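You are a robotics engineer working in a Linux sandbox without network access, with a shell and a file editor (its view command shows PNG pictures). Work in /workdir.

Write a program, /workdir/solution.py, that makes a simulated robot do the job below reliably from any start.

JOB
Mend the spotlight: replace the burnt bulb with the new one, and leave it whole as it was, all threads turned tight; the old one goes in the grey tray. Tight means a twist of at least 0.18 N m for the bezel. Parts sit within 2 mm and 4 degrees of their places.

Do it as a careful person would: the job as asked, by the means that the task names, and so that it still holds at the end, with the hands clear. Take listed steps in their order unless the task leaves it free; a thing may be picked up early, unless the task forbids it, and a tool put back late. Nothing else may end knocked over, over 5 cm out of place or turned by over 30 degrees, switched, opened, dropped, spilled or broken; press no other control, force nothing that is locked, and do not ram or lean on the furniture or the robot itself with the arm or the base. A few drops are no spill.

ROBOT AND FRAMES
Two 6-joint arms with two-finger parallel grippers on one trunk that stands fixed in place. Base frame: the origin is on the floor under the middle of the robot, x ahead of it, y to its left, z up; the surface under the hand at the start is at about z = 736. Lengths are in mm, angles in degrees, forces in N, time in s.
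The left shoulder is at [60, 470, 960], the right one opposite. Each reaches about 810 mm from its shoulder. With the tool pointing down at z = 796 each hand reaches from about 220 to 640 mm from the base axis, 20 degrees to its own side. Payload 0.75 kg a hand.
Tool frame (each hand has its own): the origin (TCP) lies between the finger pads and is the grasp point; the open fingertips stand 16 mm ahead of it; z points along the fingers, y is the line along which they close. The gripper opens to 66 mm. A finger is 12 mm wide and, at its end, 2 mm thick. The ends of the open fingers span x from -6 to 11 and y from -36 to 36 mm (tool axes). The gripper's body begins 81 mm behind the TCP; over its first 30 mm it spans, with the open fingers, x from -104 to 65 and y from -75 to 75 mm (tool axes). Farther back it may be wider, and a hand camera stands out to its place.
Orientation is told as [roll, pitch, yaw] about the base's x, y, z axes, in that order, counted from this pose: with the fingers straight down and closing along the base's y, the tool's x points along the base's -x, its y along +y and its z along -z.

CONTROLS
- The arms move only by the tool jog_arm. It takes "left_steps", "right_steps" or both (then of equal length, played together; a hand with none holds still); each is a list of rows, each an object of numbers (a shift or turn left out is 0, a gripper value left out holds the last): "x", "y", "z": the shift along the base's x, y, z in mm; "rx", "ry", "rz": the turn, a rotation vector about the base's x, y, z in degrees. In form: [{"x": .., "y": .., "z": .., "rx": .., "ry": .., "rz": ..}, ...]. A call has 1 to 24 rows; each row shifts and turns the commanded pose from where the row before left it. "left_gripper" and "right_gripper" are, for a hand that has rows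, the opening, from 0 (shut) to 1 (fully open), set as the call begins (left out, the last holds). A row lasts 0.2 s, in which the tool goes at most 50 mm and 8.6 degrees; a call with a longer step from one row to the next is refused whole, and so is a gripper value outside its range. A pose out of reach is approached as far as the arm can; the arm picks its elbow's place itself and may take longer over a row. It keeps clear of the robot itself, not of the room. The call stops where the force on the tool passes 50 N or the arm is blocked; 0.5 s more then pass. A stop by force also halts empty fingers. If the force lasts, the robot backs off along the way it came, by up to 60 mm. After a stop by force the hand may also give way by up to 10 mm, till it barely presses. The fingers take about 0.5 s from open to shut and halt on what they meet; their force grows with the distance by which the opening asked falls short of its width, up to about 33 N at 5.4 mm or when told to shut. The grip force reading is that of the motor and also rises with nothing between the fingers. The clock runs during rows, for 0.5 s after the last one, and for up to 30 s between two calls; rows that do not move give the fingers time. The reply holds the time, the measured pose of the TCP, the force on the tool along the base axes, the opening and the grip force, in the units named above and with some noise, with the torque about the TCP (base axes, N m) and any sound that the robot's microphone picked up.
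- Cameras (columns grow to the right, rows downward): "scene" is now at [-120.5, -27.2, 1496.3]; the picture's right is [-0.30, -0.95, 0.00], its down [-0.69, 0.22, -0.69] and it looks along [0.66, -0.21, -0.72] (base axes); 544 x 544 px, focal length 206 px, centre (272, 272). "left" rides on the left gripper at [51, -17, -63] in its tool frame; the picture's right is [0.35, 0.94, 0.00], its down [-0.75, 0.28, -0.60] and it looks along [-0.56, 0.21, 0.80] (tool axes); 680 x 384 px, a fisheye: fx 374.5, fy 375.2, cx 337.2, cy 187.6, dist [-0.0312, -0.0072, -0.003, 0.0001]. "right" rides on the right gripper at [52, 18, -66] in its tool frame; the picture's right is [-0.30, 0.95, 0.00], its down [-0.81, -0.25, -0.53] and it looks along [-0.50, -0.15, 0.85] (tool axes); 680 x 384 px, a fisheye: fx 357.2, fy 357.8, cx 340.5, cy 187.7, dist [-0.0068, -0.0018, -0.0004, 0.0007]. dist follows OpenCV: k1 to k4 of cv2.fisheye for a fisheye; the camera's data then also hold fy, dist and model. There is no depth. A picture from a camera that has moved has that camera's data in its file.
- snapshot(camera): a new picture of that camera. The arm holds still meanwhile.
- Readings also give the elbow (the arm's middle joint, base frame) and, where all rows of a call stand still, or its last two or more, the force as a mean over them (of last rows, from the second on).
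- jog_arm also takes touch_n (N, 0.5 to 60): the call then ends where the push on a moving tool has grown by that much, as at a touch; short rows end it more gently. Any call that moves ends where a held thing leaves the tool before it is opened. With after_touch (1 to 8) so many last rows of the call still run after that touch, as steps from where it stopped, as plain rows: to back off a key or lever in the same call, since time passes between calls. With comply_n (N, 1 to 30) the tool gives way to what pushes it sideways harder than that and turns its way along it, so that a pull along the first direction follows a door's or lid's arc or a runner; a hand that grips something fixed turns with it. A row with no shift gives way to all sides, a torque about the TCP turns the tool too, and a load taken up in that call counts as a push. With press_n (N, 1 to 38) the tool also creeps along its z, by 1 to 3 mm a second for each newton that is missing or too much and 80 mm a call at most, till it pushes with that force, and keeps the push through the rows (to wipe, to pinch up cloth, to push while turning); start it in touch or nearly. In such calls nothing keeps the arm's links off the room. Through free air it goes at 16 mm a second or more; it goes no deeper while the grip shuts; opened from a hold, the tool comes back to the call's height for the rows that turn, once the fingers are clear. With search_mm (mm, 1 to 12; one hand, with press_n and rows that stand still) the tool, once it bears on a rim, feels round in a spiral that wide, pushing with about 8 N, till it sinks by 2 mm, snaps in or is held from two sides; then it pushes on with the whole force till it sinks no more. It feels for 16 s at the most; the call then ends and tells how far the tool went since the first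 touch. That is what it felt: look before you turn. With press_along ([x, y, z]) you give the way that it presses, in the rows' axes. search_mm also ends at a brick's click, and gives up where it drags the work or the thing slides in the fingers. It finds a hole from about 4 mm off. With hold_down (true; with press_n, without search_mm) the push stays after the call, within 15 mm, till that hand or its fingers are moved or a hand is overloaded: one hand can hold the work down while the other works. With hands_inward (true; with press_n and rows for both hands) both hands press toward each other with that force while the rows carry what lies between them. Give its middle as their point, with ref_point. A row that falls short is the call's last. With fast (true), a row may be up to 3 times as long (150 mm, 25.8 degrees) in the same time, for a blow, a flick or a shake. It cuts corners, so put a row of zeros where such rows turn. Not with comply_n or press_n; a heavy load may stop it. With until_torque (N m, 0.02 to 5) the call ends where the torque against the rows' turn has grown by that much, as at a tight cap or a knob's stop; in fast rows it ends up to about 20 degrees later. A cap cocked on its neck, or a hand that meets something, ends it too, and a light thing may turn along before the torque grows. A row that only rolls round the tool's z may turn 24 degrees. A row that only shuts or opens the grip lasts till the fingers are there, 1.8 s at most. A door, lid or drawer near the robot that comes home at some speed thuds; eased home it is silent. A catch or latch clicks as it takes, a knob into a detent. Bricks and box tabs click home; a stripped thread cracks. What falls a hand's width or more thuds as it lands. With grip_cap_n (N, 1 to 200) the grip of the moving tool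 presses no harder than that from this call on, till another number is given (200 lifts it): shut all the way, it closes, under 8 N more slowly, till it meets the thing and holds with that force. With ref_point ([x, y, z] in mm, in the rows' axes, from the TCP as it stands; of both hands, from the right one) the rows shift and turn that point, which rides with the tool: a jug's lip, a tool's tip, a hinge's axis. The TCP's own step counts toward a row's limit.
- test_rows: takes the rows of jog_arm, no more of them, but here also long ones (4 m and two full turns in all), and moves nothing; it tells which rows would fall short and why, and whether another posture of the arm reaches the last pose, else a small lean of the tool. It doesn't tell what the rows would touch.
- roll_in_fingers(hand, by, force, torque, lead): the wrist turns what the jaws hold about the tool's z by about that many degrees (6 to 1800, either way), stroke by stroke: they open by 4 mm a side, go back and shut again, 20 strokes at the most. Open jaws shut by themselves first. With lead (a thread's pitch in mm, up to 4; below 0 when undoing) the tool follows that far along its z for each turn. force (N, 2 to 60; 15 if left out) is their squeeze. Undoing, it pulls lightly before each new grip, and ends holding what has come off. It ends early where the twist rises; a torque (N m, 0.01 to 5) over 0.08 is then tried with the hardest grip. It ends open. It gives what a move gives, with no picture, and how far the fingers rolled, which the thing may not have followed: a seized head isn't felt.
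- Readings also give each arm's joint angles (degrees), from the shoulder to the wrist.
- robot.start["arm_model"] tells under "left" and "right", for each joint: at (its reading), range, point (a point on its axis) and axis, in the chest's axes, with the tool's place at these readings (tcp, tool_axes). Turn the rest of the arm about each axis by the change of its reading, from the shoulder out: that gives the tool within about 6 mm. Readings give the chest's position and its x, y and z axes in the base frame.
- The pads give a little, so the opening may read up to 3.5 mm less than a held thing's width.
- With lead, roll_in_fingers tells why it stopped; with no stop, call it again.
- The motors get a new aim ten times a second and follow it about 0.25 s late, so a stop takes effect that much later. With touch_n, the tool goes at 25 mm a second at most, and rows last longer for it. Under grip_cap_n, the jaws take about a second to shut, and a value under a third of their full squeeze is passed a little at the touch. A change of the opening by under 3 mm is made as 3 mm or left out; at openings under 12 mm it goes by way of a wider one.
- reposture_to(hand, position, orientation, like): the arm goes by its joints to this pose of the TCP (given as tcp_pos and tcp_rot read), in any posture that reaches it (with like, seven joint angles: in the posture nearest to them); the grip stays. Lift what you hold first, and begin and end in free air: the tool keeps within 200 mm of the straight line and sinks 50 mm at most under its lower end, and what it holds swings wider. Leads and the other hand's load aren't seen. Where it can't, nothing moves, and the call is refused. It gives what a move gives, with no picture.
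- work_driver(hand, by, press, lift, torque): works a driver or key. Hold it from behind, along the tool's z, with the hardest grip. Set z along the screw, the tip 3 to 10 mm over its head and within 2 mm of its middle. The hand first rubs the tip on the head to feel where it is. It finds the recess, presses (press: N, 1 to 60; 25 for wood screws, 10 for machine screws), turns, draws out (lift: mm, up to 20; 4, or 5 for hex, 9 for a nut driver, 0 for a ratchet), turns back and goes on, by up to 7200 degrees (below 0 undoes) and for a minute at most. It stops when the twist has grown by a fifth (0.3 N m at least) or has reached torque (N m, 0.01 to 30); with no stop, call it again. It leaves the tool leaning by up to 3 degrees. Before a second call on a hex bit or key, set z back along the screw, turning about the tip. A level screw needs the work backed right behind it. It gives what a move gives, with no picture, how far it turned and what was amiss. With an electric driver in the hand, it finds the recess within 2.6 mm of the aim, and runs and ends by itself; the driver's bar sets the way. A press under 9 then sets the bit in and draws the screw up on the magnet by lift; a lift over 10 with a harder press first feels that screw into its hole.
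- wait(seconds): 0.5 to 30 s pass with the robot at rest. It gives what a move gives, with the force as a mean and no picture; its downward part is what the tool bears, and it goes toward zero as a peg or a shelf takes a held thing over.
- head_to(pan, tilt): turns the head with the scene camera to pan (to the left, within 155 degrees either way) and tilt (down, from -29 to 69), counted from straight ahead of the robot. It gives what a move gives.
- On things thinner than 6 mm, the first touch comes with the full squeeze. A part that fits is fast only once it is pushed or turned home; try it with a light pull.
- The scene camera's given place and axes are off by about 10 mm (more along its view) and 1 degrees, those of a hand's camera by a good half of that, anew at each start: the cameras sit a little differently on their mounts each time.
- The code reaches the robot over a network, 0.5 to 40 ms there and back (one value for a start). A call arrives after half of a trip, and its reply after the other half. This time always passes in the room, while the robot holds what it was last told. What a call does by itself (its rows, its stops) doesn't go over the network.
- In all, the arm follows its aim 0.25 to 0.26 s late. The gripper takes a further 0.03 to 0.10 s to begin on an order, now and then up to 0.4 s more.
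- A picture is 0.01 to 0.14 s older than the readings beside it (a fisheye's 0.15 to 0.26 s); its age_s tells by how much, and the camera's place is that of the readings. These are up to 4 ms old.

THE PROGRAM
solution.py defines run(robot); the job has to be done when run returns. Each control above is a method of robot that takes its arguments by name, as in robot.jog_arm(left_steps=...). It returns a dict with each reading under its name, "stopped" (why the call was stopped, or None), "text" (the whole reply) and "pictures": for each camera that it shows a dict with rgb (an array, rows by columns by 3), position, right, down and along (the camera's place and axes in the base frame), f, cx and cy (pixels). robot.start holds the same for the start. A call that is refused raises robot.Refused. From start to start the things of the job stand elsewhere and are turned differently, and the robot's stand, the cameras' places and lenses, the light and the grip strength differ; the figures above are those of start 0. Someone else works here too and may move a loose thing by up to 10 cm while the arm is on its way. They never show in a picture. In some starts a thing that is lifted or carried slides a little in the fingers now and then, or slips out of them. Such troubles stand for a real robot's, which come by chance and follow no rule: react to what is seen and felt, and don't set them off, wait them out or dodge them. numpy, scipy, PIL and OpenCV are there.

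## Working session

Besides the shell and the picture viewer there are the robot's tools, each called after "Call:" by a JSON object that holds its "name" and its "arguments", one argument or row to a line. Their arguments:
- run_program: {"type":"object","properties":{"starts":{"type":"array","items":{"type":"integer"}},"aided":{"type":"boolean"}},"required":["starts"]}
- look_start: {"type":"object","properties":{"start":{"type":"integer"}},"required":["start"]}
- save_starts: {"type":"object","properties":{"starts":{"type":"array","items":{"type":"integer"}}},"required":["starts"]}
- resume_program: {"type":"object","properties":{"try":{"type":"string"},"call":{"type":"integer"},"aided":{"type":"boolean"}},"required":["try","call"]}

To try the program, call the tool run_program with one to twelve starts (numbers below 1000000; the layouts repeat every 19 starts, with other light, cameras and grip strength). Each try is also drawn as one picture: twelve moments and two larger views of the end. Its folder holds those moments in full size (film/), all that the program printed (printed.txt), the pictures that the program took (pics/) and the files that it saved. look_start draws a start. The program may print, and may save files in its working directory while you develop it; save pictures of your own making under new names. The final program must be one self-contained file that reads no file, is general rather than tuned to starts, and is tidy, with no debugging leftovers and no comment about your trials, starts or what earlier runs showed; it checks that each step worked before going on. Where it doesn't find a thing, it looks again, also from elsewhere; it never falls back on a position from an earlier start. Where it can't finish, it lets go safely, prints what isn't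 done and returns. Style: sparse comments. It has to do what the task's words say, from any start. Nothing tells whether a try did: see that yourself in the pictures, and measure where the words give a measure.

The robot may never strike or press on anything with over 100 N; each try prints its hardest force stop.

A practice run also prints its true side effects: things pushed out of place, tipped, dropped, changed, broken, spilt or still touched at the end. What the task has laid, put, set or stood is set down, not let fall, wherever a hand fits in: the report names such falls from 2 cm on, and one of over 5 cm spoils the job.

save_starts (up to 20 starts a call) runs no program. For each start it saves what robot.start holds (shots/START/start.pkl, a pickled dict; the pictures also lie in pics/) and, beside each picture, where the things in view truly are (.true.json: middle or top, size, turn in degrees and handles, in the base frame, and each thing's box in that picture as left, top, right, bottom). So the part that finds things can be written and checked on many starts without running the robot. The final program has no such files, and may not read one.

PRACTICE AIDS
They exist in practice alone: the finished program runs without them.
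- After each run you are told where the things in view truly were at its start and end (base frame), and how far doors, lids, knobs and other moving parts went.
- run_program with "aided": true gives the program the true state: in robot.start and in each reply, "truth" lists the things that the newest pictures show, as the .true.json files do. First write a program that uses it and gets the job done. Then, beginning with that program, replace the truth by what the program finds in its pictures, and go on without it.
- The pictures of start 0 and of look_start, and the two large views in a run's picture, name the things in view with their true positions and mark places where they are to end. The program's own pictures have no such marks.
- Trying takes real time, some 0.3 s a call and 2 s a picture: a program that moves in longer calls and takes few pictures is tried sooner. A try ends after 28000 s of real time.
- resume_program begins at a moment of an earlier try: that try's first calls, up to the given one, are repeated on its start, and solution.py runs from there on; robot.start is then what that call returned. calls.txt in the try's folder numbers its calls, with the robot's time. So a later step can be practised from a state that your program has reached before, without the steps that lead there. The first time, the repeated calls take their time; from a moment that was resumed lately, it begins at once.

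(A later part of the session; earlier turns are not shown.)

```bash
cd /workdir/dev && cat src/00_head.py src/10_arm.py src/20_cam.py
```

```text
"""Mends the spotlight: opens it, swaps the bulb and closes it again."""
import functools
import itertools
from contextlib import suppress

import cv2
import numpy as np
from scipy import ndimage, sparse, spatial
from scipy.spatial.transform import Rotation

UP = np.array([0.0, 0.0, 1.0])
LEVEL = np.eye(3)
FINGERS_DOWN = np.diag([-1.0, 1.0, -1.0])
OPEN = 66.0
TIP = 15.4
TABLE_ABOUT = 736.0
GLARE = np.log(258)


class Failure(Exception):
    """The job cannot go on."""


class Trouble(Failure):
    """A step that did not work, and may work when it is done again."""


class Stopped(Trouble):
    """A move that the robot cut short."""


def turn(vector):
    return Rotation.from_rotvec(np.asarray(vector, float), degrees=True).as_matrix()


def turn_of(matrix):
    return Rotation.from_matrix(matrix).as_rotvec(degrees=True)


def norm(v):
    return np.linalg.norm(v, axis=-1)


def unit(v):
    return v / (norm(v)[..., None] + 1e-12)


def angle(a, b):
    return np.degrees(np.arctan2(norm(np.cross(a, b)), np.sum(a * b, -1)))


def swing(a, b):
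    """The shortest turn from direction a to direction b."""
    axis = np.cross(a, b)
    return turn(angle(a, b) * unit(axis if norm(axis) > 1e-9 else np.cross(a, [0.6, 0.8, 0.0])))


def wrap(degrees):
    return (degrees + 180) % 360 - 180


def heading(degrees):
    a = np.radians(degrees)
    return np.stack([np.cos(a), np.sin(a), 0 * a], -1)


def bearing_of(v):
    return np.degrees(np.arctan2(v[1], v[0]))


def facing(yaw, lean=0.0, roll=0.0):
    """Tool axes with the camera looking toward yaw and the fingers leaning that way."""
    return turn([0, 0, yaw]) @ turn([0, -lean, 0]) @ turn([roll, 0, 0]) @ FINGERS_DOWN



class Arm:
    """One arm, steered joint by joint so that the sag and friction of each can be allowed for."""

    JOINTS = [0, 1, 3, 4, 5, 6]
    BAND = np.array([0.1, 1.25, 0.33, 0.15, 0.18, 0.2])
    WRIST = 200.0

    def __init__(self, robot, side):
        self.robot, self.side = robot, side
        model = robot.start["arm_model"][side]
        chest = np.array(robot.start["chest position"])
        self.zero = np.array(model["at"])[self.JOINTS]
        self.limits = np.array(model["range"])[self.JOINTS]
        self.points = np.array(model["point"])[self.JOINTS] + chest
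        self.axes = unit(np.array(model["axis"])[self.JOINTS])
        self.tool = np.array(model["tcp"]) + chest, turn(turn_of(np.array(model["tool_axes"]).T))
        self.points[5], self.axes[5] = self.tool[0], self.tool[1][:, 2] * np.sign(self.axes[5] @ self.tool[1][:, 2])
        self.shoulder = self.points[1]
        self.hand = np.sign(self.shoulder[1])
        self.offset, self.origin = np.zeros(6), np.zeros(3)
        self.band, self.sag, self.way = self.BAND.copy(), np.array([0, -1.2, 0, 0, 0, 0.0]), np.zeros(6)
        self.read(robot.start)
        self.aim = self.q.copy()
        place, axes = Picture(robot.start["pictures"][side]).told
        self.mount = self.given_mount = (place - self.told[0]) @ self.told[1], self.told[1].T @ axes

    def chain(self, q):
        """TCP, tool axes and Jacobian (per degree) at these joint angles."""
        R, t, axes, points = LEVEL, np.zeros(3), [], []
        for axis, point, change in zip(self.axes, self.points, np.radians(q - self.zero)):
            axes.append(R @ axis)
            points.append(R @ point + t)
            Q = cv2.Rodrigues(axis * change)[0]
            t, R = t + R @ (point - Q @ point), R @ Q
        p, axes = R @ self.tool[0] + t, np.array(axes)
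        return p, R @ self.tool[1], np.vstack([np.radians(np.cross(axes, p - points)).T, axes.T])

    def pose(self, q=None):
        """Where the tool truly is at these joint readings."""
        p, R, _ = self.chain((self.q if q is None else q) + self.offset)
        return p + self.origin, R

    def solve(self, p, R, q=None):
        """Joint readings that give this true pose, or None."""
        if q is None:
            q = [-self.hand * self.bearing(p), 40, 65, 0, 70, self.hand * wrap(bearing_of(-R[:, 0]) - self.bearing(p))]
        q = np.array(q)
        for _ in range(40):
            at, axes, J = self.chain(q + self.offset)
            error = np.r_[p - self.origin - at, turn_of(R @ axes.T)]
            if np.abs(error).max() < 0.005:
                inside = (q > self.limits[:, 0] + 3) & (q < self.limits[:, 1] - 3)
                return q if inside.all() else None
            step = np.linalg.solve(J.T @ J + 1e-4 * np.eye(6), J.T @ error)
            q += step * min(1, 15 / np.abs(step).max())
            q[2] = max(q[2], 22.0)
        return None

    def stretch(self, p, R):
        return norm(p - self.origin - self.WRIST * R[:, 2] - self.shoulder)

    def overreach(self, p, R):
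        """Above zero where a pose is too far from the shoulder, below zero where it is too near."""
        hand = p - self.origin - self.shoulder - np.outer([0, self.WRIST], R[:, 2])
        return max(self.stretch(p, R) - 589, 0) + min(norm(hand[:, :2]).min() - 240, 0)

    def reaches(self, p, R):
        q = None if self.overreach(p, R) else self.solve(p, R)
        return q is not None and q[4] > 20 and abs(q[3]) < 80 and abs(q[5]) < 160

    def bearing(self, p):
        return bearing_of(p - self.origin - self.shoulder)

    def within_reach(self, p, R):
        """The point moved toward or away from the shoulder till the arm reaches it."""
        for _ in range(200):
            beyond = self.overreach(p, R)
            if not beyond:
                break
            p = p - 2 * np.sign(beyond) * heading(self.bearing(p - self.WRIST * R[:, 2]))
        return p

    def angles_at(self, q, p, R):
        """Sharpens the coarsely read joint angles by a finely read pose."""
        at, axes, J = self.chain(q)
        return q + np.linalg.lstsq(np.vstack([J, np.eye(6)]), np.r_[p - at, turn_of(R @ axes.T), np.zeros(6)], rcond=None)[0]

    def read(self, reply):
        names = "joint angles", "tcp_pos", "tcp_rot", "width", "ft_torque"
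        q, p, angles, self.width, self.torque = (np.array(reply[f"{self.side}_{name}"], float) for name in names)
        self.told = p, Rotation.from_euler("xyz", angles, degrees=True).as_matrix() @ FINGERS_DOWN
        self.q = self.angles_at(q[self.JOINTS], *self.told)

    def twist(self):
        return -self.torque @ self.told[1][:, 2]

    def order(self, control, **arguments):
        try:
            reply = control(**arguments)
        except self.robot.Refused as refusal:
            raise Trouble(f"the {self.side} arm refused a move: {refusal}") from refusal
        self.read(reply)
        return reply

    def play(self, aims, width=None, **options):
        """Sends joint aims, one a row."""
        rows, last, (p0, R0, _) = [], self.aim, self.chain(self.aim)
        for aim in aims:
            p, R, _ = self.chain(aim)
            for part in np.linspace(last, aim, 2 + int(max(norm(p - p0) / 45, norm(turn_of(R @ R0.T)) / 8.1)))[1:]:
                p, R, _ = self.chain(part)
                rows.append((part, dict(zip(("x", "y", "z", "rx", "ry", "rz"), np.r_[p - p0, turn_of(R @ R0.T)].tolist()))))
                last, p0, R0 = part, p, R
        if width is not None:
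            options[self.side + "_gripper"] = float(np.clip(width / OPEN, 0, 1))
        for first in range(0, len(rows), 24):
            parts, steps = zip(*rows[first:first + 24])
            reply = self.order(self.robot.jog_arm, **{self.side + "_steps": list(steps)}, **options)
            self.aim = parts[-1]
            if reply["stopped"]:
                self.aim, self.way = self.q + self.lead(self.q, 0), np.zeros(6)
                raise Stopped(f"the {self.side} arm stopped: {reply['stopped']}")

    def load(self, q):
        p, R, _ = self.chain(q)
        return np.array([1, (200 + norm((p - self.WRIST * R[:, 2] - self.shoulder)[:2])) / 700, 1, 1, 1, 1])

    def lead(self, q, way):
        return (self.sag + way * self.band) * self.load(q)

    def follow(self, path, rest=1, free=True, **options):
        """Runs through joint angles, leading each joint by its sag and friction, and learns these in free air."""
        aims, aim, last, run = [], self.aim, self.q, np.zeros(6)
        for q in path:
            moves = np.abs(q - last) > 0.015
            way = np.where(moves, np.sign(q - last), self.way)
            turned = way != self.way
            if turned.any() and not aims:
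                aim = np.where(turned, last + self.lead(last, 0.8 * way), aim)
                aims.append(aim)
            run = np.where(turned, 0, run) + np.where(moves, np.abs(q - last), 0)
            aim = np.where(moves, q + self.lead(q, way), aim)
            aims.append(aim)
            last, self.way = np.where(moves, q, last), way
        self.play(aims + [aim] * rest, **options)
        if free:
            miss = np.clip(np.where(run > 0, last - self.q, 0) / self.load(last), -1.5, 1.5)
            miss *= np.clip(0.15 + 0.5 * np.abs(miss), 0, 0.7)
            wider = np.clip(self.band + 0.4 * miss * self.way, 0.5 * self.BAND, 1.8 * self.BAND) - self.band
            self.band += wider
            self.sag += miss - wider * self.way

    def move(self, p, R, step=5.0, **options):
        """Goes along a straight line."""
        p0, R0 = self.pose()
        rotation, path = turn_of(R @ R0.T), [self.q]
        for part in np.linspace(0, 1, 2 + int(max(norm(p - p0) / step, norm(rotation) / 7)))[1:]:
            path.append(self.solve(p0 + part * (p - p0), turn(part * rotation) @ R0, path[-1]))
            if path[-1] is None:
                raise Trouble(f"the {self.side} arm does not reach")
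        self.follow(path[1:], **options)

    def nudge(self, p, R, **options):
        """One short step toward a pose, reversing only the joints that have to."""
        (at, axes), weight = self.pose(), np.array([1, 1, 0.4, 0.9, 0.9, 0.5])
        A, b = self.chain(self.q + self.offset)[2] * weight[:, None], np.r_[p - at, turn_of(R @ axes.T)] * weight

        def cost(step):
            unsure = (step != 0) * np.where(step * self.way > 0, 0.02, 0.03 + 0.08 * self.band)
            return norm(A @ step - b) ** 2 + 0.02 * step @ step + np.sum((norm(A.T) * unsure) ** 2)

        choices = (A * used for used in itertools.product((0, 1), repeat=6))
        self.follow([self.q + min((np.linalg.solve(B.T @ B + 0.02 * np.eye(6), B.T @ b) for B in choices), key=cost)], **options)

    def settle(self, p, R, within=0.6):
        for _ in range(8):
            at, axes = self.pose()
            if norm((p - at)[:2]) < within and abs(p[2] - at[2]) < 2.5 * within and norm(turn_of(R @ axes.T)) < 0.6 + within:
                return
            self.nudge(p, R)

    def relax(self):
        """Takes the pull off all joints, so that the hand stays where it is when it lets go."""
        self.way = np.zeros(6)
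        self.play([self.q + self.lead(self.q, self.way)])

    def grip(self, width):
        self.play([self.aim] * 3, width)

    def snap(self):
        self.play([self.aim])
        return Picture(self.robot.snapshot(camera=self.side)["pictures"][self.side], self)

    def reposture(self, q):
        """Goes to joint angles in a way that leaves the robot's commanded pose exactly known."""
        p, R, _ = self.chain(q)
        angles = Rotation.from_matrix(R @ FINGERS_DOWN).as_euler("xyz", degrees=True)
        self.order(self.robot.reposture_to, hand=self.side, position=p.tolist(), orientation=angles.tolist(), like=np.insert(q, 2, 0).tolist())
        self.aim, self.way = q.copy(), np.zeros(6)

    def anchor(self):
        """Clears the drift that the robot's commanded pose gathers over many rows."""
        with suppress(Trouble):
            self.reposture(self.q + self.lead(self.q, 0))

    def park(self):
        self.reposture(self.solve(np.array([300, 380 * self.hand, 1050]), facing(-20 * self.hand)))


def sample(image, pixels):
    flat = pixels.reshape(-1, 2).astype(np.float32)
    count = len(flat)
    flat = np.resize(flat, (count // 1000 + 1, 1000, 2))
    values = cv2.remap(image, flat, None, cv2.INTER_LINEAR, borderMode=cv2.BORDER_REPLICATE)
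    return values.reshape((-1,) + image.shape[2:])[:count].reshape(pixels.shape[:-1] + image.shape[2:])


def finger_edges(width):
    """The three edges that outline each fingertip in the hand camera, in tool axes."""
    far, near = np.array([-1.7, width / 2, TIP]), np.array([8.3, width / 2, TIP])
    outer = near + [0, 1.6, 0]
    edges = np.array([(far + [-6.6, 0, -30], far), (far, near), (outer, outer + [6.1, 12.8, -30])])
    return np.array([edges, edges[:, ::-1] * [1, -1, 1]])


class Picture:
    """A picture with the means to go between its pixels and the room."""

    def __init__(self, data, arm=None):
        self.rgb, self.arm = np.ascontiguousarray(data["rgb"], np.uint8), arm
        self.size = np.array(self.rgb.shape[1::-1])
        self.focal = np.array([data["f"], data.get("fy", data["f"])], float)
        self.centre = np.array([data["cx"], data["cy"]], float)
        self.bend = np.r_[np.array(data["dist"])[::-1], 1] if data.get("model") == "fisheye" else None
        self.told = np.array(data["position"], float), turn(turn_of(np.array([data[k] for k in ("right", "down", "along")]).T))
        if arm:
            tool = self.told[1] @ arm.given_mount[1].T
            self.q, self.width = arm.angles_at(arm.q, self.told[0] - tool @ arm.given_mount[0], tool), arm.width
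        self.soft = cv2.GaussianBlur(self.rgb.astype(np.float32), (0, 0), 0.8)
        self.locate()

    def locate(self):
        self.place, self.axes = self.told
        if self.arm:
            self.tcp, self.tool = self.arm.pose(self.q)
            self.place, self.axes = self.tcp + self.tool @ self.arm.mount[0], self.tool @ self.arm.mount[1]

    def lens(self, local):
        if self.bend is None:
            return self.centre + self.focal * local[..., :2] / np.maximum(local[..., 2:], 1e-3)
        side = norm(local[..., :2]) + 1e-9
        theta = np.minimum(np.arctan2(side, local[..., 2]), 1.45)
        return self.centre + self.focal * local[..., :2] * (theta * np.polyval(self.bend, theta ** 2) / side)[..., None]

    def sight(self, pixels):
        flat = (pixels - self.centre) / self.focal
        side = norm(flat)[..., None] + 1e-9
        theta = np.arctan(side)
        if self.bend is not None:
            for _ in range(12):
                theta = side / np.polyval(self.bend, theta ** 2)
        return np.concatenate([flat / side * np.sin(theta), np.cos(theta)], -1)

    def project(self, points):
        return self.lens((points - self.place) @ self.axes)

    def rays(self, pixels):
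        return self.sight(pixels) @ self.axes.T

    def shows(self, points, margin=5.0):
        """Which points lie inside the picture and are not behind a finger."""
        pixels = self.project(points)
        seen = ((pixels > margin) & (pixels < self.size - 1 - margin)).all(-1)
        if self.arm:
            seen &= norm((pixels - self.centre) / self.focal) < 1.0
            eye, local = self.arm.mount[0], (points - self.tcp) @ self.tool
            rays = unit(local - eye)
            for edges in finger_edges(self.width):
                normals = unit(np.cross(edges[:, 0] - eye, edges[:, 1] - eye))
                covered = (rays @ normals.T > -margin / self.focal[0]).all(-1)
                seen &= ~covered | (np.abs(local[..., 1]) < self.width / 2 - 0.5) & (local[..., 2] < TIP)
        return seen


def fit_fingers(pictures, mount, spread):
    """Corrects the camera's mount by the outline of the fingers; gives the correction and its weight."""
    picture = pictures[0]
    bright = np.array([p.soft.max(2) for p in pictures])
    mean = bright.mean(0)
    high = np.percentile(bright, 75, axis=0)
    dark = (high < np.percentile(high, 12) + 45).astype(np.float32)
    edges = finger_edges(picture.width).reshape(-1, 2, 3)
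    along = np.linspace(0.15, 0.85, 10)[:, None, None]
    points = (edges[:, 0] + along * (edges[:, 1] - edges[:, 0])).reshape(-1, 3)
    tangents = np.tile(unit(edges[:, 1] - edges[:, 0]), (10, 1))

    def outline(change, points=points):
        return picture.lens((points - mount[0] - change[:3]) @ turn(change[3:]) @ mount[1])

    def outward(change):
        return unit(outline(change, points + 0.1 * tangents) - outline(change))[:, ::-1] * [1, -1]

    shifts = np.array(list(itertools.product(np.arange(-18, 18.1, 1.5), repeat=3)))
    pixels, normals = picture.lens((points - mount[0] - shifts[:, None]) @ mount[1]), outward(np.zeros(6))
    blurred = cv2.GaussianBlur(dark, (0, 0), 3)
    contrast = (sample(blurred, pixels - 5 * normals) - sample(blurred, pixels + 5 * normals)).mean(1)
    change = np.r_[shifts[contrast.argmax()], 0, 0, 0]
    for reach in (9, 6, 4, 3):
        pixels, normals, steps = outline(change), outward(change), np.arange(-reach, reach + 0.01, 0.1)
        line = pixels[:, None] + steps[:, None] * normals[:, None]
        off = steps[(sample(mean, line + normals[:, None]) - sample(mean, line - normals[:, None])).argmax(1)]
        weight = 0.3 / (1 + (3 * off / reach) ** 2) ** 2
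        J = np.array([np.sum((outline(change + d) - pixels) * normals, 1) / 0.01 for d in 0.01 * np.eye(6)]).T
        information = J.T * weight @ J
        change += np.linalg.solve(information + np.diag(spread ** -2), J.T * weight @ off - change / spread ** 2)
    if np.median(np.abs(off)) > 1.2:
        raise Trouble("the fingers were not made out in the hand camera")
    dbg("fingers", change, contrast.max(), np.median(np.abs(off)))
    return change, information, dark


def match_features(pictures, hidden):
    """Features followed through the pictures: the picture, track and ray of each sighting."""
    sift, found = cv2.SIFT_create(1500, contrastThreshold=0.02, enable_precise_upscale=True), []
    for picture in pictures:
        keys, looks = sift.detectAndCompute(cv2.cvtColor(picture.rgb, cv2.COLOR_RGB2GRAY), (~hidden).astype(np.uint8))
        small = [i for i, key in enumerate(keys) if key.size < 12]
        if len(small) < 30:
            found.append((np.zeros((0, 3)), np.zeros((0, 128))))
        else:
            found.append((picture.sight(np.array([keys[i].pt for i in small])), unit(np.sqrt(looks[small]))))
    first, links = np.cumsum([0] + [len(rays) for rays, _ in found]), []
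    for i, j in itertools.combinations(np.nonzero(np.diff(first))[0], 2):
        apart = 1 - found[i][1] @ found[j][1].T
        nearest, two = apart.argmin(1), np.partition(apart, 1, 1)
        a = np.nonzero((two[:, 0] < 0.6 * two[:, 1]) & (apart.argmin(0)[nearest] == np.arange(len(nearest))))[0]
        if len(a) < 18:
            continue
        u, v = found[i][0][a], found[j][0][nearest[a]]
        agree = cv2.findEssentialMat(u[:, :2] / u[:, 2:], v[:, :2] / v[:, 2:], np.eye(3), cv2.RANSAC, 0.999, 0.004)[1]
        if agree is not None and agree.sum() >= 14:
            a = a[agree.ravel() > 0]
            links.append(np.c_[a + first[i], nearest[a] + first[j]])
    if len(links) < len(pictures):
        raise Trouble("the pictures have too little in common to calibrate the arm")
    links = np.vstack(links)
    graph = sparse.coo_matrix((np.ones(len(links)), links.T), (first[-1], first[-1]))
    track = sparse.csgraph.connected_components(graph, directed=False)[1]
    keep = np.bincount(track)[track] >= 3
    view = np.repeat(np.arange(len(found)), np.diff(first))
    return view[keep], np.unique(track[keep], return_inverse=True)[1], np.vstack([rays for rays, _ in found])[keep]


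def calibrate(arm, pictures):
    """Finds the joints' zero errors and the camera's mount by bundle adjustment; gives the points seen."""
    mount = arm.given_mount
    spread = np.array([0.05, 1.0, 1.0, 4.0, 4.0, 4.0, 6.0, 6.0, 6.0, 0.5, 0.5, 0.5])
    by_fingers, information, dark = fit_fingers(pictures, mount, spread[6:])
    view, track, sights = match_features(pictures, ndimage.binary_dilation(dark, iterations=8))
    gather = sparse.coo_matrix((np.ones(len(track)), (track, np.arange(len(track))))).tocsr()
    total = lambda each: (gather @ each.reshape(len(track), -1)).reshape((-1,) + each.shape[1:])
    x, points = np.r_[np.zeros(6), by_fingers], None
    for tolerance in np.maximum(30 * 0.8 ** np.arange(32), 0.6):
        arm.offset, arm.mount = x[:6].copy(), (mount[0] + x[6:9], turn(x[9:]) @ mount[1])
        shifts, turns = np.zeros((2, len(pictures), 12, 3))
        for i, picture in enumerate(pictures):
            picture.locate()
            J = arm.chain(picture.q + arm.offset)[2]
            turns[i, :6], turns[i, 9:] = np.radians(J[3:].T), np.radians(picture.tool.T)
            shifts[i, :6], shifts[i, 6:9] = J[:3].T + np.cross(turns[i, :6], picture.place - picture.tcp), picture.tool.T
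        eyes = np.array([p.place for p in pictures])[view]
        rays = np.einsum("nij,nj->ni", np.array([p.axes for p in pictures])[view], sights)
        if points is None:
            across = np.eye(3) - 0.995 * rays[:, :, None] * rays[:, None]
            points = np.linalg.solve(total(across), total(across @ (eyes + 300 * rays)[..., None]))[..., 0]
        toward, far = unit(points[track] - eyes), norm(points[track] - eyes)
        error = 360 * (toward - rays)
        weight = (0.3 / (tolerance ** 2 + norm(error) ** 2) * (norm(error) < 8 * tolerance))[:, None, None]
        by_point = 360 * (np.eye(3) - toward[:, :, None] * toward[:, None]) / far[:, None, None]
        by_x = -shifts[view] @ by_point - 360 * np.cross(turns[view], rays[:, None])
        inverse = np.linalg.inv(total(weight * by_point @ by_point) + 1e-4 / tolerance ** 2 * np.eye(3))
        mixed, pull = total(weight * by_x @ by_point), total(weight * by_point @ error[..., None])
        H = np.einsum("nik,njk->ij", weight * by_x, by_x) - np.einsum("nik,njk->ij", mixed @ inverse, mixed) + np.diag(spread ** -2)
        g = np.einsum("nik,nk->i", weight * by_x, error) - (mixed @ inverse @ pull).sum(0)[:, 0] + x / spread ** 2
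        H[6:, 6:] += information
        g[6:] += information @ (x[6:] - by_fingers)
        step = -np.linalg.solve(H, g)
        x += step
        points -= np.clip((inverse @ (pull + (step @ mixed)[..., None]))[..., 0], -60, 60)
    good = total(1.0 * (norm(error) < 1.2))
    dbg("calib", x, "sd", np.sqrt(np.diag(np.linalg.inv(H)))[1:9], len(track), good.sum(), np.median(norm(error)))
    if good.sum() < 400 or np.median(norm(error)) > 1.5:
        raise Trouble("the arm's calibration did not settle")
    return points[(good >= 3) & (np.trace(inverse, axis1=1, axis2=2) < 40)]


def align(arm, points, mark, known_points, known_mark):
    """Shifts and turns the arm's frame so that what it saw lies on what the other arm saw; gives the turn."""
    tree = spatial.cKDTree(known_points - known_mark)
    yaw = max(np.arange(-4, 4.05, 0.1), key=lambda a: np.exp(-tree.query((points - mark) @ turn(a * UP).T)[0] ** 2 / 9).sum())
    arm.offset[0] += yaw * arm.axes[0, 2]
    arm.origin = known_mark - arm.shoulder - turn(yaw * UP) @ (mark - arm.shoulder)
    return turn(yaw * UP)
```

```bash
cd /workdir/dev && sed -n 285,365p src/50_job.py
```

```text
            return self.gap(at, axes, points) > min(margin, *(gap + 0.3 * norm(at - end[0]) for gap, end in zip(room, ends)))

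        for margin, height in itertools.product((18, 10, 3), max(ends[0][0][2], p[2]) + np.arange(0, 200, 15)):
            corners = [arm.q, *(arm.solve(arm.within_reach(np.r_[at[:2], height], axes), axes) for at, axes in ends), arm.solve(p, R)]
            if all(q is not None for q in corners) and all(clear(*arm.pose(q), margin) for q in joint_path(corners)):
                dbg("tight travel", margin) if margin < 18 else None
                return arm.follow(joint_path(corners))
        raise Trouble(f"there is no clear way for the {arm.side} hand")

    def withdraw(self):
        self.travel(np.array([330, 330 * self.arm.hand, 1000]), facing(-20 * self.arm.hand))
        self.arm.park()

    def use(self, arm):
        if arm is not self.arm:
            self.withdraw()
            self.arm = arm

    # Carrying

    def stance(self, arm, part, held, solid):
        """The cost and tool axes of the best way to have the part, held so, at the place of the solid."""
        at_lamp, axis = self.on_lamp(solid), FINGERS_DOWN @ held.axis
        yaw, way, about, asides = arm.bearing(solid.foot), np.sign(solid.axis[2]) * UP, UP, range(-105, 106, 15)
        if solid.quarters == 1:
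            way = np.sign(axis[0]) * LEVEL[0]
            yaw, about, asides = bearing_of(solid.axis) - bearing_of(way), solid.axis, range(-24, 25, 12)
        lean = turn_of(swing(axis, way))
        if norm(lean) > 47:
            lean, asides = lean - ROCK * unit(lean), [] if at_lamp else asides
        points = np.vstack([self.bench.clutter] + [s.skin() for s in self.solids(part) if s in self.fixed or not (at_lamp and self.on_lamp(s))])
        points, rise, options = points[norm(points - solid.foot) < 320], (at_lamp * part.entry + 25) * UP, []
        for aside in asides:
            R = turn(aside * about) @ turn(yaw * UP) @ turn(lean) @ FINGERS_DOWN
            p = solid.middle - R @ held.middle
            if not any(arm.overreach(at, R) for at in (p, p + rise)):
                gap = hand_gap(arm, (points - p) @ R, part.opening)
                if gap > 2:
                    options.append((abs(aside) / 15 + max(0, 12 - gap) ** 2 / 3 + max(0, abs(arm.stretch(p, R) - 435) - 105) ** 2 / 200, p, R))
        for cost, p, R in sorted(options, key=lambda option: option[0]):
            if arm.reaches(p, R) and arm.reaches(p + rise, R):
                return cost, R
        return np.inf, None

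    def plan(self, part, goals):
        """The best arm, hold, tool axes and goal for moving the part to one of the goals."""
        best = np.inf, None
        for arm, lean in itertools.product(self.arms, LEANS[part.solid.quarters]):
            held = part.in_hand(lean)
            cost = abs(lean - 6) / 4 + 2 * (arm is not self.arm)
            if cost < best[0]:
                taking, R = self.stance(arm, part, held, part.solid)
                for rank, goal in enumerate(goals):
                    if cost + taking + rank < best[0]:
                        total = cost + taking + rank + self.stance(arm, part, held, goal)[0]
                        if total < best[0]:
                            best = total, (arm, held, R, goal)
        dbg("plan", part.name, best[0], best[1] and (best[1][0].side, round(180 - best[1][1].tilt), round(bearing_of(-best[1][2][:, 0])), best[1][3].foot))
        return best[1]

    def free_spots(self, part, near=None):
        cells = self.bench.cells.reshape(-1, 3)
        room = np.min([self.bench.margin.ravel()] + [solid.distance(cells + 10 * UP) for solid in self.solids(part)], 0) - part.solid.radius
        awkward = np.maximum(np.abs(norm((cells - self.arms[0].shoulder)[:, :2]) - 490) - 60, 0)
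        scores = np.minimum(room, 45) - (0.08 * norm(cells - self.neck.foot) + 0.15 * awkward if near is None else 0.4 * norm(cells - near))
        return [part.resting(cells[index]) for index in peaks(np.where(room > 12, scores, -np.inf), cells, 5, 45)]

    def relay_spots(self, part):
        return self.free_spots(part, np.array([350, 0, self.bench.height]))

    def tray_spots(self, part):
        return [part.resting(np.r_[self.tray.solid.foot[:2], self.bench.height + TRAY_FLOOR])]

    def seat_of(self, part):
        return [part.resting(self.neck.at(part.seat))]

    def is_aside(self, part):
        return not self.on_lamp(part.solid)

    def is_in_tray(self, part):
        return self.tray.solid.distance(part.solid.middle) < -4
```

```bash
cd /workdir/dev && cat src/30_solid.py src/35_shapes.py src/40_bench.py src/99_dev.py; cat x_fall.py
```

```text
class Shape:
    """A turned part: its section, the rims that show as edges and the walls that show in outline.

    Flats draw it out into a box with round corners.
    """

    CELL = 0.25

    def __init__(self, section, rims, walls=(), flats=(0, 0)):
        self.section, self.flats = np.array(section, float), np.r_[flats, 0.0]
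        self.rims, self.walls = np.array(rims, float), np.array(walls, float).reshape(-1, 2, 2)
        self.radius, self.height = np.vstack([self.section, self.rims]).max(0)
        mirrored = np.vstack([self.section, self.section[::-1] * [-1, 1]]) + [self.radius + 1, 1]
        filled = np.zeros((mirrored.max(0)[::-1] / self.CELL).astype(int) + 5, np.uint8)
        for half in np.split(mirrored, 2):
            cv2.fillPoly(filled, [np.round(half / self.CELL).astype(np.int32)], 1)
        self.filled = cv2.erode(filled, np.ones((5, 5), np.uint8)) > 0
        self.rim_edges = np.hstack([self.ring(*rim) for rim in self.rims])
        sides = zip(self.section, np.roll(self.section, 1, 0))
        profile = np.vstack([np.linspace(a, b, int(norm(a - b) / 8) + 1, endpoint=False) for a, b in sides] + [self.rims])
        self.skin = np.vstack([self.ring(*at)[0] for at in np.unique(profile, axis=0)])

    def ring(self, radius, z):
        out = heading(np.arange(0.5, 361))
        line = max(radius, 0.1) * out + np.sign(out) * self.flats + z * UP
        run = np.r_[0, np.cumsum(norm(np.diff(line, axis=0)))]
        at = np.linspace(0, run[-1], int(12 + run[-1] / 4), endpoint=False)
        index = np.searchsorted(run, at, "right") - 1
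        tangents = unit(line[index + 1] - line[index])
        return line[index] + (at - run[index])[:, None] * tangents, tangents

    def holds(self, points):
        out = norm(np.maximum(np.abs(points[..., :2]) - self.flats[:2], 0))
        row = np.clip((points[..., 2] + 1) / self.CELL + 0.5, 0, len(self.filled) - 1)
        column = np.minimum((out + self.radius + 1) / self.CELL + 0.5, self.filled.shape[1] - 1)
        return self.filled[row.astype(int), column.astype(int)]

    def edges(self, eye):
        edges = [self.rim_edges]
        for (r0, z0), (r1, z1) in self.walls:
            grazing = (r0 + (eye[2] - z0) * (r1 - r0) / (z1 - z0)) / (norm(eye[:2]) + 1e-9)
            count = int(abs(z1 - z0) / 3) + 1
            for side in (-1, 1) if abs(grazing) < 0.9 else ():
                out = heading(bearing_of(eye) + side * np.degrees(np.arccos(grazing)))
                along = (r1 - r0) * out + (z1 - z0) * UP
                points = r0 * out + z0 * UP + (np.arange(count)[:, None] + 0.5) / count * along
                edges.append((points, np.tile(unit(along), (count, 1))))
        return np.hstack(edges)


class Solid:
    """A shape at a place: the middle of its foot, its size and its axes."""

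    def __init__(self, shape, foot, scale, frame=LEVEL):
        self.shape, self.foot, self.scale, self.frame = shape, np.array(foot, float), scale * np.ones(3), frame
        self.radius, self.height, self.axis = shape.radius * self.scale[0], shape.height * self.scale[2], frame[:, 2]
        self.middle, self.tilt = self.at(shape.height / 2), angle(self.axis, UP)
        self.bulk = np.hypot(self.radius + norm(self.scale * shape.flats), self.height / 2)
        self.quarters, self.match, self.shown = round(self.tilt / 90), 0.0, 0

    def at(self, level):
        return self.foot + level * self.scale[2] * self.axis

    def moved(self, shift, R=LEVEL):
        return Solid(self.shape, shift + R @ self.foot, self.scale, R @ self.frame)

    def turned(self, R):
        return self.moved(self.middle - R @ self.middle, R)

    def seen_from(self, p, R):
        return self.moved(-R.T @ p, R.T)

    def local(self, points):
        return (points - self.foot) @ self.frame / self.scale

    def skin(self):
        return self.foot + self.scale * self.shape.skin @ self.frame.T

    def lowest(self):
        return self.skin()[:, 2].min()

    def distance(self, points):
        """From the upright hull of the shape; below zero inside it."""
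        local = self.local(points)
        beyond = np.abs(local[..., :2]) - self.shape.flats[:2]
        out = norm(np.maximum(beyond, 0)) + np.minimum(beyond.max(-1), 0) - self.shape.radius
        return self.scale[0] * np.maximum(out, np.abs(local[..., 2] - self.shape.height / 2) - self.shape.height / 2)

    def hides(self, points, eye):
        steps = np.r_[0.8:8:0.8, 8:70:1.6, 70:160:5]
        return self.shape.holds(self.local(points[:, None] + steps[:, None] * unit(eye - points)[:, None])).any(1)

    def edges(self, picture, others=(), anywhere=False):
        """Points on the edges that the camera can see, with their directions."""
        points, tangents = self.shape.edges(self.local(picture.place))
        points, tangents = self.foot + self.scale * points @ self.frame.T, tangents @ self.frame.T
        toward = unit(picture.place - self.middle)
        seen = np.ones(len(points), bool) if anywhere else picture.shows(points)
        for solid in (self, *others):
            if norm(np.cross(solid.middle - self.middle, toward)) < solid.bulk + self.bulk:
                seen[seen] = ~solid.hides(points[seen], picture.place)
        return points[seen], tangents[seen]


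def across(picture, points, tangents):
    pixels = picture.project(points)
    return pixels, unit(picture.project(points + 0.1 * tangents) - pixels)[..., ::-1] * [1, -1]


@functools.lru_cache(32)
def grain(picture, blur):
    """The direction of the picture's edges as a doubled angle, spread over some pixels."""
    gx, gy = (cv2.Sobel(picture.soft, -1, dx, 1 - dx) / 8 for dx in (1, 0))
    xx, yy, xy = (gx * gx).sum(2), (gy * gy).sum(2), (gx * gy).sum(2)
    doubled = np.dstack([xx - yy, 2 * xy]) / (xx + yy + 40)[..., None]
    return cv2.GaussianBlur(doubled, (0, 0), blur) * np.float32(np.hypot(1, blur / 1.6))


def outline_scores(solid, pictures, shifts, slack, others):
    """How well the solid's edges lie on the pictures' edges at each shift."""
    total, count, whole = np.zeros(len(shifts)), np.zeros(len(shifts)), 1.0
    for picture in pictures:
        points, tangents = solid.edges(picture, others, anywhere=True)
        n = across(picture, points, tangents)[1]
        moved = points + shifts[:, None]
        seen = picture.shows(moved)
        blur = max(0.7, round(2 * slack * picture.focal[0] / norm(solid.middle - picture.place)) / 2)
        fits = sample(grain(picture, blur), picture.project(moved)) * np.c_[n[:, 0] ** 2 - n[:, 1] ** 2, 2 * n[:, 0] * n[:, 1]]
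        total += (np.minimum(fits.sum(-1), 1) * seen).sum(1)
        count += seen.sum(1)
        whole = max(whole, len(points))
    return total / (count + 0.3 * whole)


def peaks(scores, places, count, apart):
    """The indices of the best scores whose places lie apart."""
    scores, best = scores.astype(float), []
    while len(best) < count and np.isfinite(scores).any():
        best.append(scores.argmax())
        scores[norm(places - places[best[-1]]) < apart] = -np.inf
    return best


def lattice(reach, step):
    return step * np.array(list(itertools.product(*[np.arange(-int(r / step), int(r / step) + 1) for r in reach])), float)


def nearest_edges(picture, pixels, normals, reach):
    """For each pixel the offset of the likeliest edge along its normal, and how clear it is."""
    steps = np.arange(-np.ceil(reach) - 1.5, np.ceil(reach) + 1.51, 0.5)
    line, side = pixels[:, None] + steps[:, None] * normals[:, None], (normals[:, ::-1] * [1.5, -1.5])[:, None]
    left, right = sample(picture.soft, line + side), sample(picture.soft, line - side)
    colours = (left + right + sample(picture.soft, line)) / 3
    strength, steps = norm(colours[:, 2:] - colours[:, :-2]), steps[2:-2]
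    before, here, after = strength[:, :-2], strength[:, 1:-1], strength[:, 2:]
    peak = (here >= before) & (here > after) & (here > 0.6 * norm(left - right)[:, 2:-2])
    clear = peak * here ** 2 / (here ** 2 + 12)
    best = (clear * here ** 0.3 * np.exp(-(steps / reach) ** 2)).argmax(1)
    b, h, a, clear = (v[np.arange(len(best)), best] for v in (before, here, after, clear))
    return steps[best] + np.clip(0.25 * (a - b) / np.maximum(2 * h - a - b, 1e-6), -0.25, 0.25), clear


def refine(solid, pictures, shift, swing=(0, 0, 0), size=0.0, others=(), slack=2.5):
    """Pulls the solid onto the pictures' edges; shift, swing and size tell how freely."""
    spread = np.r_[shift, swing, [size] * 3] + 1e-5
    done = np.zeros(9)
    for reach in np.r_[slack, np.geomspace(slack, 0.6, 6), 0.6]:
        H, g, hits, count = np.diag(spread ** -2), -done / spread ** 2, 0.0, 0
        for picture in pictures:
            points, tangents = solid.edges(picture, others)
            if len(points) < 5:
                continue
            pixels, normals = across(picture, points, tangents)
            span = max(2.0, reach * picture.focal[0] / norm(solid.middle - picture.place))
            off, clear = nearest_edges(picture, pixels, normals, span)
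            slope = np.array([np.sum((picture.project(points + d) - pixels) * normals, 1) for d in 0.1 * np.eye(3)]).T * 10
            J = np.c_[slope, np.radians(np.cross(points - solid.middle, slope)), solid.scale * solid.local(points) * (slope @ solid.frame)]
            weight = clear / (1 + (off / (0.6 * span)) ** 2) ** 2 / span ** 2
            H, g = H + J.T * weight @ J, g + J.T * weight @ off
            hits, count = hits + np.sum(clear * np.exp(-(off / (0.8 * span)) ** 2)), count + len(points)
        step = np.linalg.solve(H, g)
        done += step
        solid = Solid(solid.shape, solid.foot + step[:3], solid.scale * (1 + step[6:]), solid.frame).turned(turn(step[3:6]))
    solid.match, solid.shown = hits / (count + 8), count
    return solid


def best_of(fits):
    return max(fits, key=lambda solid: solid.match)


def fit(guesses, pictures, reach, swing=(0, 0, 0), size=0.0, others=(), step=2.0, tries=4):
    """Finds a solid within reach of one of the guesses."""
    shifts, starts = lattice(reach, step), []
    for guess in guesses:
        scores = outline_scores(guess, pictures, shifts, step / 2, others)
        starts += [(scores[i], guess.moved(shifts[i])) for i in peaks(scores, shifts, tries, 1.5 * step)]
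    starts.sort(key=lambda start: -start[0])
    fits = [refine(start, pictures, reach, swing, size, others, max(2.5, step)) for _, start in starts[:tries]]
    if step > 3:
        fits.append(fit([best_of(fits)], pictures, np.minimum(reach, 4), swing, size, others, tries=tries))
    return best_of(fits)


BEZEL = Shape([(23.5, 0), (27.6, 0), (27.5, 60), (25.6, 63), (19.4, 63), (19.4, 58.6), (23.5, 58.6)],
              [(23.5, 0), (27.6, 0), (27.5, 60), (25.6, 63), (19.4, 63), (19.4, 58.6)], [(27.6, 0), (27.5, 60)])
BULB = Shape([(0, 0), (10.5, 0), (11.9, 1.3), (11.9, 20.2), (9.9, 22.2), (0, 22.2)],
             [(11.9, 1.3), (11.9, 20.2), (9.9, 22.2)], [(11.9, 1.3), (11.9, 20.2)])
REFLECTOR = Shape([(13, 0), (16, 0), (16, 8), (21.8, 20.6), (21.9, 32), (18.7, 32), (18.7, 24), (4.7, 8.7), (13, 6)],
                  [(16, 0), (21.8, 20.6), (21.9, 32), (18.7, 32), (21.9, 39.6), (4.7, 8.7)],
                  [(16, 0), (16, 8), (16, 8), (21.8, 20.6), (21.8, 20.6), (21.9, 39.6)])
NECK = Shape([(0, 0), (23.2, 0), (23.2, 7.6), (21.5, 9.4), (13.7, 9.4), (12.3, 8), (12.3, 1.5), (0, 1.5)],
             [(23.2, 0), (21.5, 9.4), (13.7, 9.4), (12.3, 8), (12.3, 1.5)])
BODY = Shape([(0, 0), (6, 0), (6, 35), (3, 37.9), (0, 37.9)], [(6, 35)], flats=(34, 19))
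BOARD = Shape([(0, 0), (1, 0), (1, 21), (0, 21)], [(1, 0), (1, 21)], flats=(61.2, 42.3))
TRAY = Shape([(0, 0), (7, 0), (10, 4), (10, 25), (7.3, 25), (7.3, 4), (0, 4)], [(8.5, 1.5), (10, 24.5), (7.3, 25), (7.3, 4)], flats=(40, 33))


def hues(picture, low, high, saturation):
    hue, strength, value = cv2.split(cv2.cvtColor(picture.soft / 255, cv2.COLOR_RGB2HSV))
    return (hue > low) & (hue < high) & (strength > saturation) & (value > 0.2)


def orange(picture):
    return hues(picture, 10, 38, 0.64)


def gold(picture):
    return hues(picture, 38, 72, 0.42) & dark(picture, 0.85)


def dark(picture, share=0.45):
    value = picture.soft.max(2)
    return value < share * np.percentile(value, 75)


def busy(picture):
    level = np.log(picture.soft + 25)
    return np.hypot(cv2.Sobel(level, -1, 1, 0), cv2.Sobel(level, -1, 0, 1)).max(2) > 0.2


def tones(picture):
    """Greenness, warmth and brightness of each pixel on a log scale."""
    return np.log(cv2.GaussianBlur(picture.soft, (0, 0), 1.2) + 10) @ np.float32([[-0.5, 1, 0], [1, 0, 1], [-0.5, -1, 0]])


def best_views(pictures, solid, count=5):
    skin = solid.skin()[::7]
    worth = {p: p.shows(skin).mean() ** 3 / norm(p.place - solid.middle) for p in pictures if p.shows(skin).mean() > 0.4}
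    return sorted(worth, key=worth.get, reverse=True)[:count]


def votes(tint, pictures, places, radius):
    """How much of a ball at each place shows this tint, over the pictures that show it."""
    total, count = 0.0, 0.0
    for picture in pictures:
        seen = picture.shows(places)
        if seen.any():
            blur = 0.5 * radius * picture.focal[0] / np.median(norm(places[seen] - picture.place))
            total = total + seen * sample(cv2.GaussianBlur(np.float32(tint(picture)), (0, 0), blur), picture.project(places))
        count = count + seen
    return total / (count + 0.7)


def top_is_white(bulb, pictures, others):
    """Above zero if the bulb's white end shows where its top is thought to be, below zero if at its foot."""
    total = 0.0
    for picture in pictures:
        toward = unit(picture.place - bulb.middle) @ bulb.axis
        face = bulb.at(BULB.height * (toward > 0)) + 7 * heading(np.arange(0, 360, 30)) @ bulb.frame.T
        shown = picture.shows(face) & ~np.any([solid.hides(face, picture.place) for solid in others], 0)
        total += toward ** 3 * shown @ (0.5 - sample(np.float32(hues(picture, 15, 85, 0.52)), picture.project(face)))
    return total


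def inner_wall(picture, pixels):
    """The share of these pixels of the bezel's opening that show its wall and not the lens."""
    return sample(np.float32(hues(picture, 0, 45, 0.6) | dark(picture, 0.3)), pixels).mean()


def spot_lamp(picture):
    """The lamp's rough place in a scene picture: orange on a dark body on the green table."""
    places = np.array([480, 0, TABLE_ABOUT]) + lattice((220, 400, 0), 4)
    share = lambda tint, around: np.mean([votes(tint, [picture], places + step, 10) for step in around], 0) * 1.7
    green = lambda p: hues(p, 65, 215, 0.05) & ~dark(p, 0.65)
    scores = share(orange, [[-25, 0, 55], [-25, 0, 80], [-10, 18, 70], [-10, -18, 70]])
    scores *= np.minimum(share(dark, [[0, 38, 33]]), share(dark, [[0, -38, 33]])) + 0.1
    scores *= share(green, np.vstack([r * heading(np.arange(80, 281, 20)) for r in (100, 140)])) ** 2
    dbg("spot", scores[peaks(scores, places, 2, 50)])
    return places[scores.argmax()] if scores.max() > 0.04 else None


def back_plane(points, lamp):
    """A point and the normal of the leaflet that leans behind the lamp."""
    points = points[(points[:, 2] > lamp[2] + 20) & (points[:, 0] > lamp[0] + 40) & (norm(points - lamp) < 400)]
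    if len(points) < 20:
        raise Trouble("the room behind the lamp was not made out")
    a, b, c = np.random.default_rng(0).choice(points, (3, 500))
    normals = unit(np.cross(b - a, c - a))
    close = (np.abs(points @ normals.T - np.sum(a * normals, 1)) < 4) & (np.abs(normals[:, 0]) > 0.6)
    points = points[close[:, close.sum(0).argmax()]]
    normal = np.linalg.svd(points - points.mean(0), full_matrices=False)[2][2]
    return points.mean(0), -np.sign(normal[0]) * normal


class Bench:
    """The table round the lamp: where it is bare, and what stands about on it."""

    CELL = 3.0

    def __init__(self, pictures, points, lamp):
        self.height = lamp[2]
        self.back, self.normal = back_plane(points, lamp)
        ring, self.colour = lamp + np.vstack([r * heading(np.arange(70, 291, 5)) for r in (90, 110, 130, 150)]), {}
        for arm in {p.arm for p in pictures}:
            seen = np.vstack([sample(tones(p), p.project(ring))[p.shows(ring)] for p in pictures if p.arm is arm])
            self.colour[arm] = np.median(seen[seen[:, 2] <= max(GLARE, np.percentile(seen[:, 2], 40))], 0)
        self.cells = lamp + self.CELL * np.mgrid[-110:111, -170:171, :1][..., 0].transpose(1, 2, 0)
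        shown = np.array([p.shows(self.cells) for p in pictures])
        plain = np.sum(shown & [sample(np.float32(self.plain(p)), p.project(self.cells)) > 0.5 for p in pictures], 0)
        bare = (plain >= 0.7 + 0.25 * shown.sum(0)) & ((self.cells - self.back) @ self.normal > 3)
        patches = ndimage.label(ndimage.binary_opening(bare, iterations=2))[0]
        specks = ndimage.label((patches == 0) | ~np.isin(patches, patches[norm(self.cells - lamp) < 110]))[0]
        self.bare = (specks == 0) | (np.bincount(specks.ravel())[specks] < 6)
        hull = cv2.convexHull(np.argwhere(self.bare)[:, ::-1].astype(np.int32))
        self.top = cv2.fillConvexPoly(np.zeros(self.bare.shape, np.uint8), hull, 1) > 0
        self.margin = self.CELL * ndimage.distance_transform_edt(self.bare)
        self.clutter = np.zeros((0, 3))

    def plain(self, picture):
        tone = tones(picture)
        green, warm, bright = cv2.split(tone - self.colour[picture.arm])
        return ((np.abs(green) < 0.07) | (tone[..., 2] > GLARE)) & (np.abs(warm) < 0.14) & (bright > -0.6) & ~busy(picture)

    def grey(self, picture):
        tone = tones(picture)
        green, warm, bright = cv2.split(tone - self.colour[picture.arm])
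        return (green < -0.04) & (np.abs(warm) < 0.15) & (bright > -0.8) & (tone[..., 2] < GLARE)

    def note_clutter(self, known):
        """Takes for an obstacle all that is not bare table, the air before its edge or a known solid."""
        air = (np.cumsum(self.top, 0) < 3) & self.top.any(0)
        taken = ~self.bare & ~air & np.all([solid.distance(self.cells + 10 * UP) > 25 for solid in known], 0)
        border = self.cells[taken & ~ndimage.binary_erosion(taken, border_value=1)][::2]
        tops = self.cells[::5, ::5] + np.where(taken[::5, ::5, None], 40, -5) * UP
        side = unit(np.cross(self.normal, UP))
        leaflet = self.back + lattice((450, 220, 0), 12) @ [side, np.cross(side, self.normal), self.normal]
        self.clutter = np.vstack([border + 10 * UP, border + 25 * UP, border + 40 * UP, *tops, leaflet[leaflet[:, 2] > self.height]])


import pickle, traceback, time, builtins
np.set_printoptions(precision=1, suppress=True, linewidth=200)
OUT = []
class Tap:
    def __init__(s, robot):
        s._r = robot; s.start = robot.start; s.Refused = robot.Refused; s.log = []; s.truth = {}; s.shift = np.zeros(3); s.job = None; s.fits = []; s.events = []
        s.note('start', {}, robot.start)
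    def note(s, name, kw, rep):
        for t in rep.get('truth') or []: s.truth[t['name']] = {**t, 'call': len(s.log)}
        s.log.append((name, kw, {**rep, 'pictures': {c: {k: v for k, v in p.items() if k != 'rgb'} for c, p in rep['pictures'].items()}}))
        ex = [l for l in rep['text'].split('\n') if not l.startswith(('left_', 'right_', 't:', 'chest', 'head', 'taken')) and 'joints allow' not in l and 'mean' not in l]
        if ex: OUT.append('  [%d %s] %s' % (len(s.log) - 1, name, ex))
    def __getattr__(s, name):
        f = getattr(s._r, name)
        def g(**kw):
            rep = f(**kw); s.note(name, kw, rep); return rep
        return g
TAP = None
def dbg(*a):
    OUT.append(' '.join(['#%d' % (len(TAP.log) - 1)] + [str(round(float(x), 2) if isinstance(x, (float, np.floating)) else x) for x in a]))
def print(*a):
    dbg('PRINT', *a); builtins.print('#%d' % (len(TAP.log) - 1), *a)
def true_middle(t, solid):
    extra = {BULB: 1.4}.get(solid.shape, 0) * solid.scale[2]
    return np.array(t['centre']) + TAP.shift - extra * solid.axis
def frame(job):
    TAP.job = job
    if 'bezel' in TAP.truth: TAP.shift = job.bezel.solid.middle - TAP.truth['bezel']['centre']
def lamp_error(s):
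    t = TAP.truth.get('lamp body'); return t and (s.foot - t['centre'] - TAP.shift)[:2]
def seen(tag, thing, f):
    t = TAP.truth.get({'tray': 'scrap tray'}.get(thing.name, thing.name)); TAP.fits.append((len(TAP.log) - 1, tag, thing.name, f.foot, f.scale, f.frame, f.match))
    dbg(tag, thing.name, f.foot, 'd', f.foot - thing.solid.foot, 'tilt %.1f m %.2f' % (f.tilt, f.match), *(('err', f.middle - true_middle(t, f), 'tt', t['tilt'], '' if t['call'] == len(TAP.log) - 1 else 'old') if t else ()))
def st(a, tag, p=None, R=None):
    at, ax = a.pose()
    dbg(tag, at if p is None else at - p, '' if R is None else turn_of(ax @ R.T), 'w', a.width, 'Tz', a.torque[2])
_run = run
def run(robot):
    global TAP
    TAP = Tap(robot); t0 = time.process_time(); t1 = time.time()
    try: _run(TAP)
    except Exception: OUT.append(traceback.format_exc()); builtins.print(traceback.format_exc()[-500:])
    finally:
        builtins.print('cpu', round(time.process_time() - t0), 'real', round(time.time() - t1), [l for l in OUT if 'END' in l])
        open('dbg.txt', 'w').write('\n'.join(OUT) + '\n'); pickle.dump(TAP.log, open('log.pkl', 'wb'))
        if TAP.job: pickle.dump(dict(arms={a.side: (a.offset, a.mount, a.origin) for a in TAP.job.arms}, fits=TAP.fits, shift=TAP.shift, fixed=[(s.foot, s.scale, s.frame) for s in TAP.job.fixed + [TAP.job.neck]]), open('state.pkl', 'wb'))


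import random
RND = random.SystemRandom()
FALL = dict(name=RND.choice(['new bulb', 'new bulb', 'burnt bulb']), skip=RND.random() < 0.4)
_unscrew, _place = Job.unscrew, Job.place
def _skip(self):
    if FALL['skip']: FALL['skip'] = False
    else: _unscrew(self)
def _falling(self, goal):
    arm, part = self.arm, self.part
    if part.name != FALL['name']: return _place(self, goal)
    FALL['name'] = None; points = self.obstacles(); spots = self.free_spots(part)[:2]
    for up in range(3, 80, 6):
        for spot, aside, tilt in RND.sample(list(itertools.product(spots, range(-120, 121, 30), (56, -56))), 18 * len(spots)):
            R = turn((arm.bearing(spot.foot) + aside) * UP) @ turn([0, tilt, 0]) @ swing(FINGERS_DOWN @ self.held.axis, UP) @ FINGERS_DOWN
            p = part.resting(spot.foot, 56).middle + up * UP - R @ self.held.middle
            if arm.reaches(p, R) and arm.reaches(p + 45 * UP, R) and hand_gap(arm, (points - p) @ R, 66) > 5:
                self.travel(p + 20 * UP, R); arm.move(p, R); print('EMULATED topple', part.name, up); arm.grip(OPEN); arm.move(p + 45 * UP, R); arm.grip(0)
                raise Stopped('the held thing left the tool')
    return _place(self, goal)
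Job.unscrew, Job.place = _skip, _falling
```

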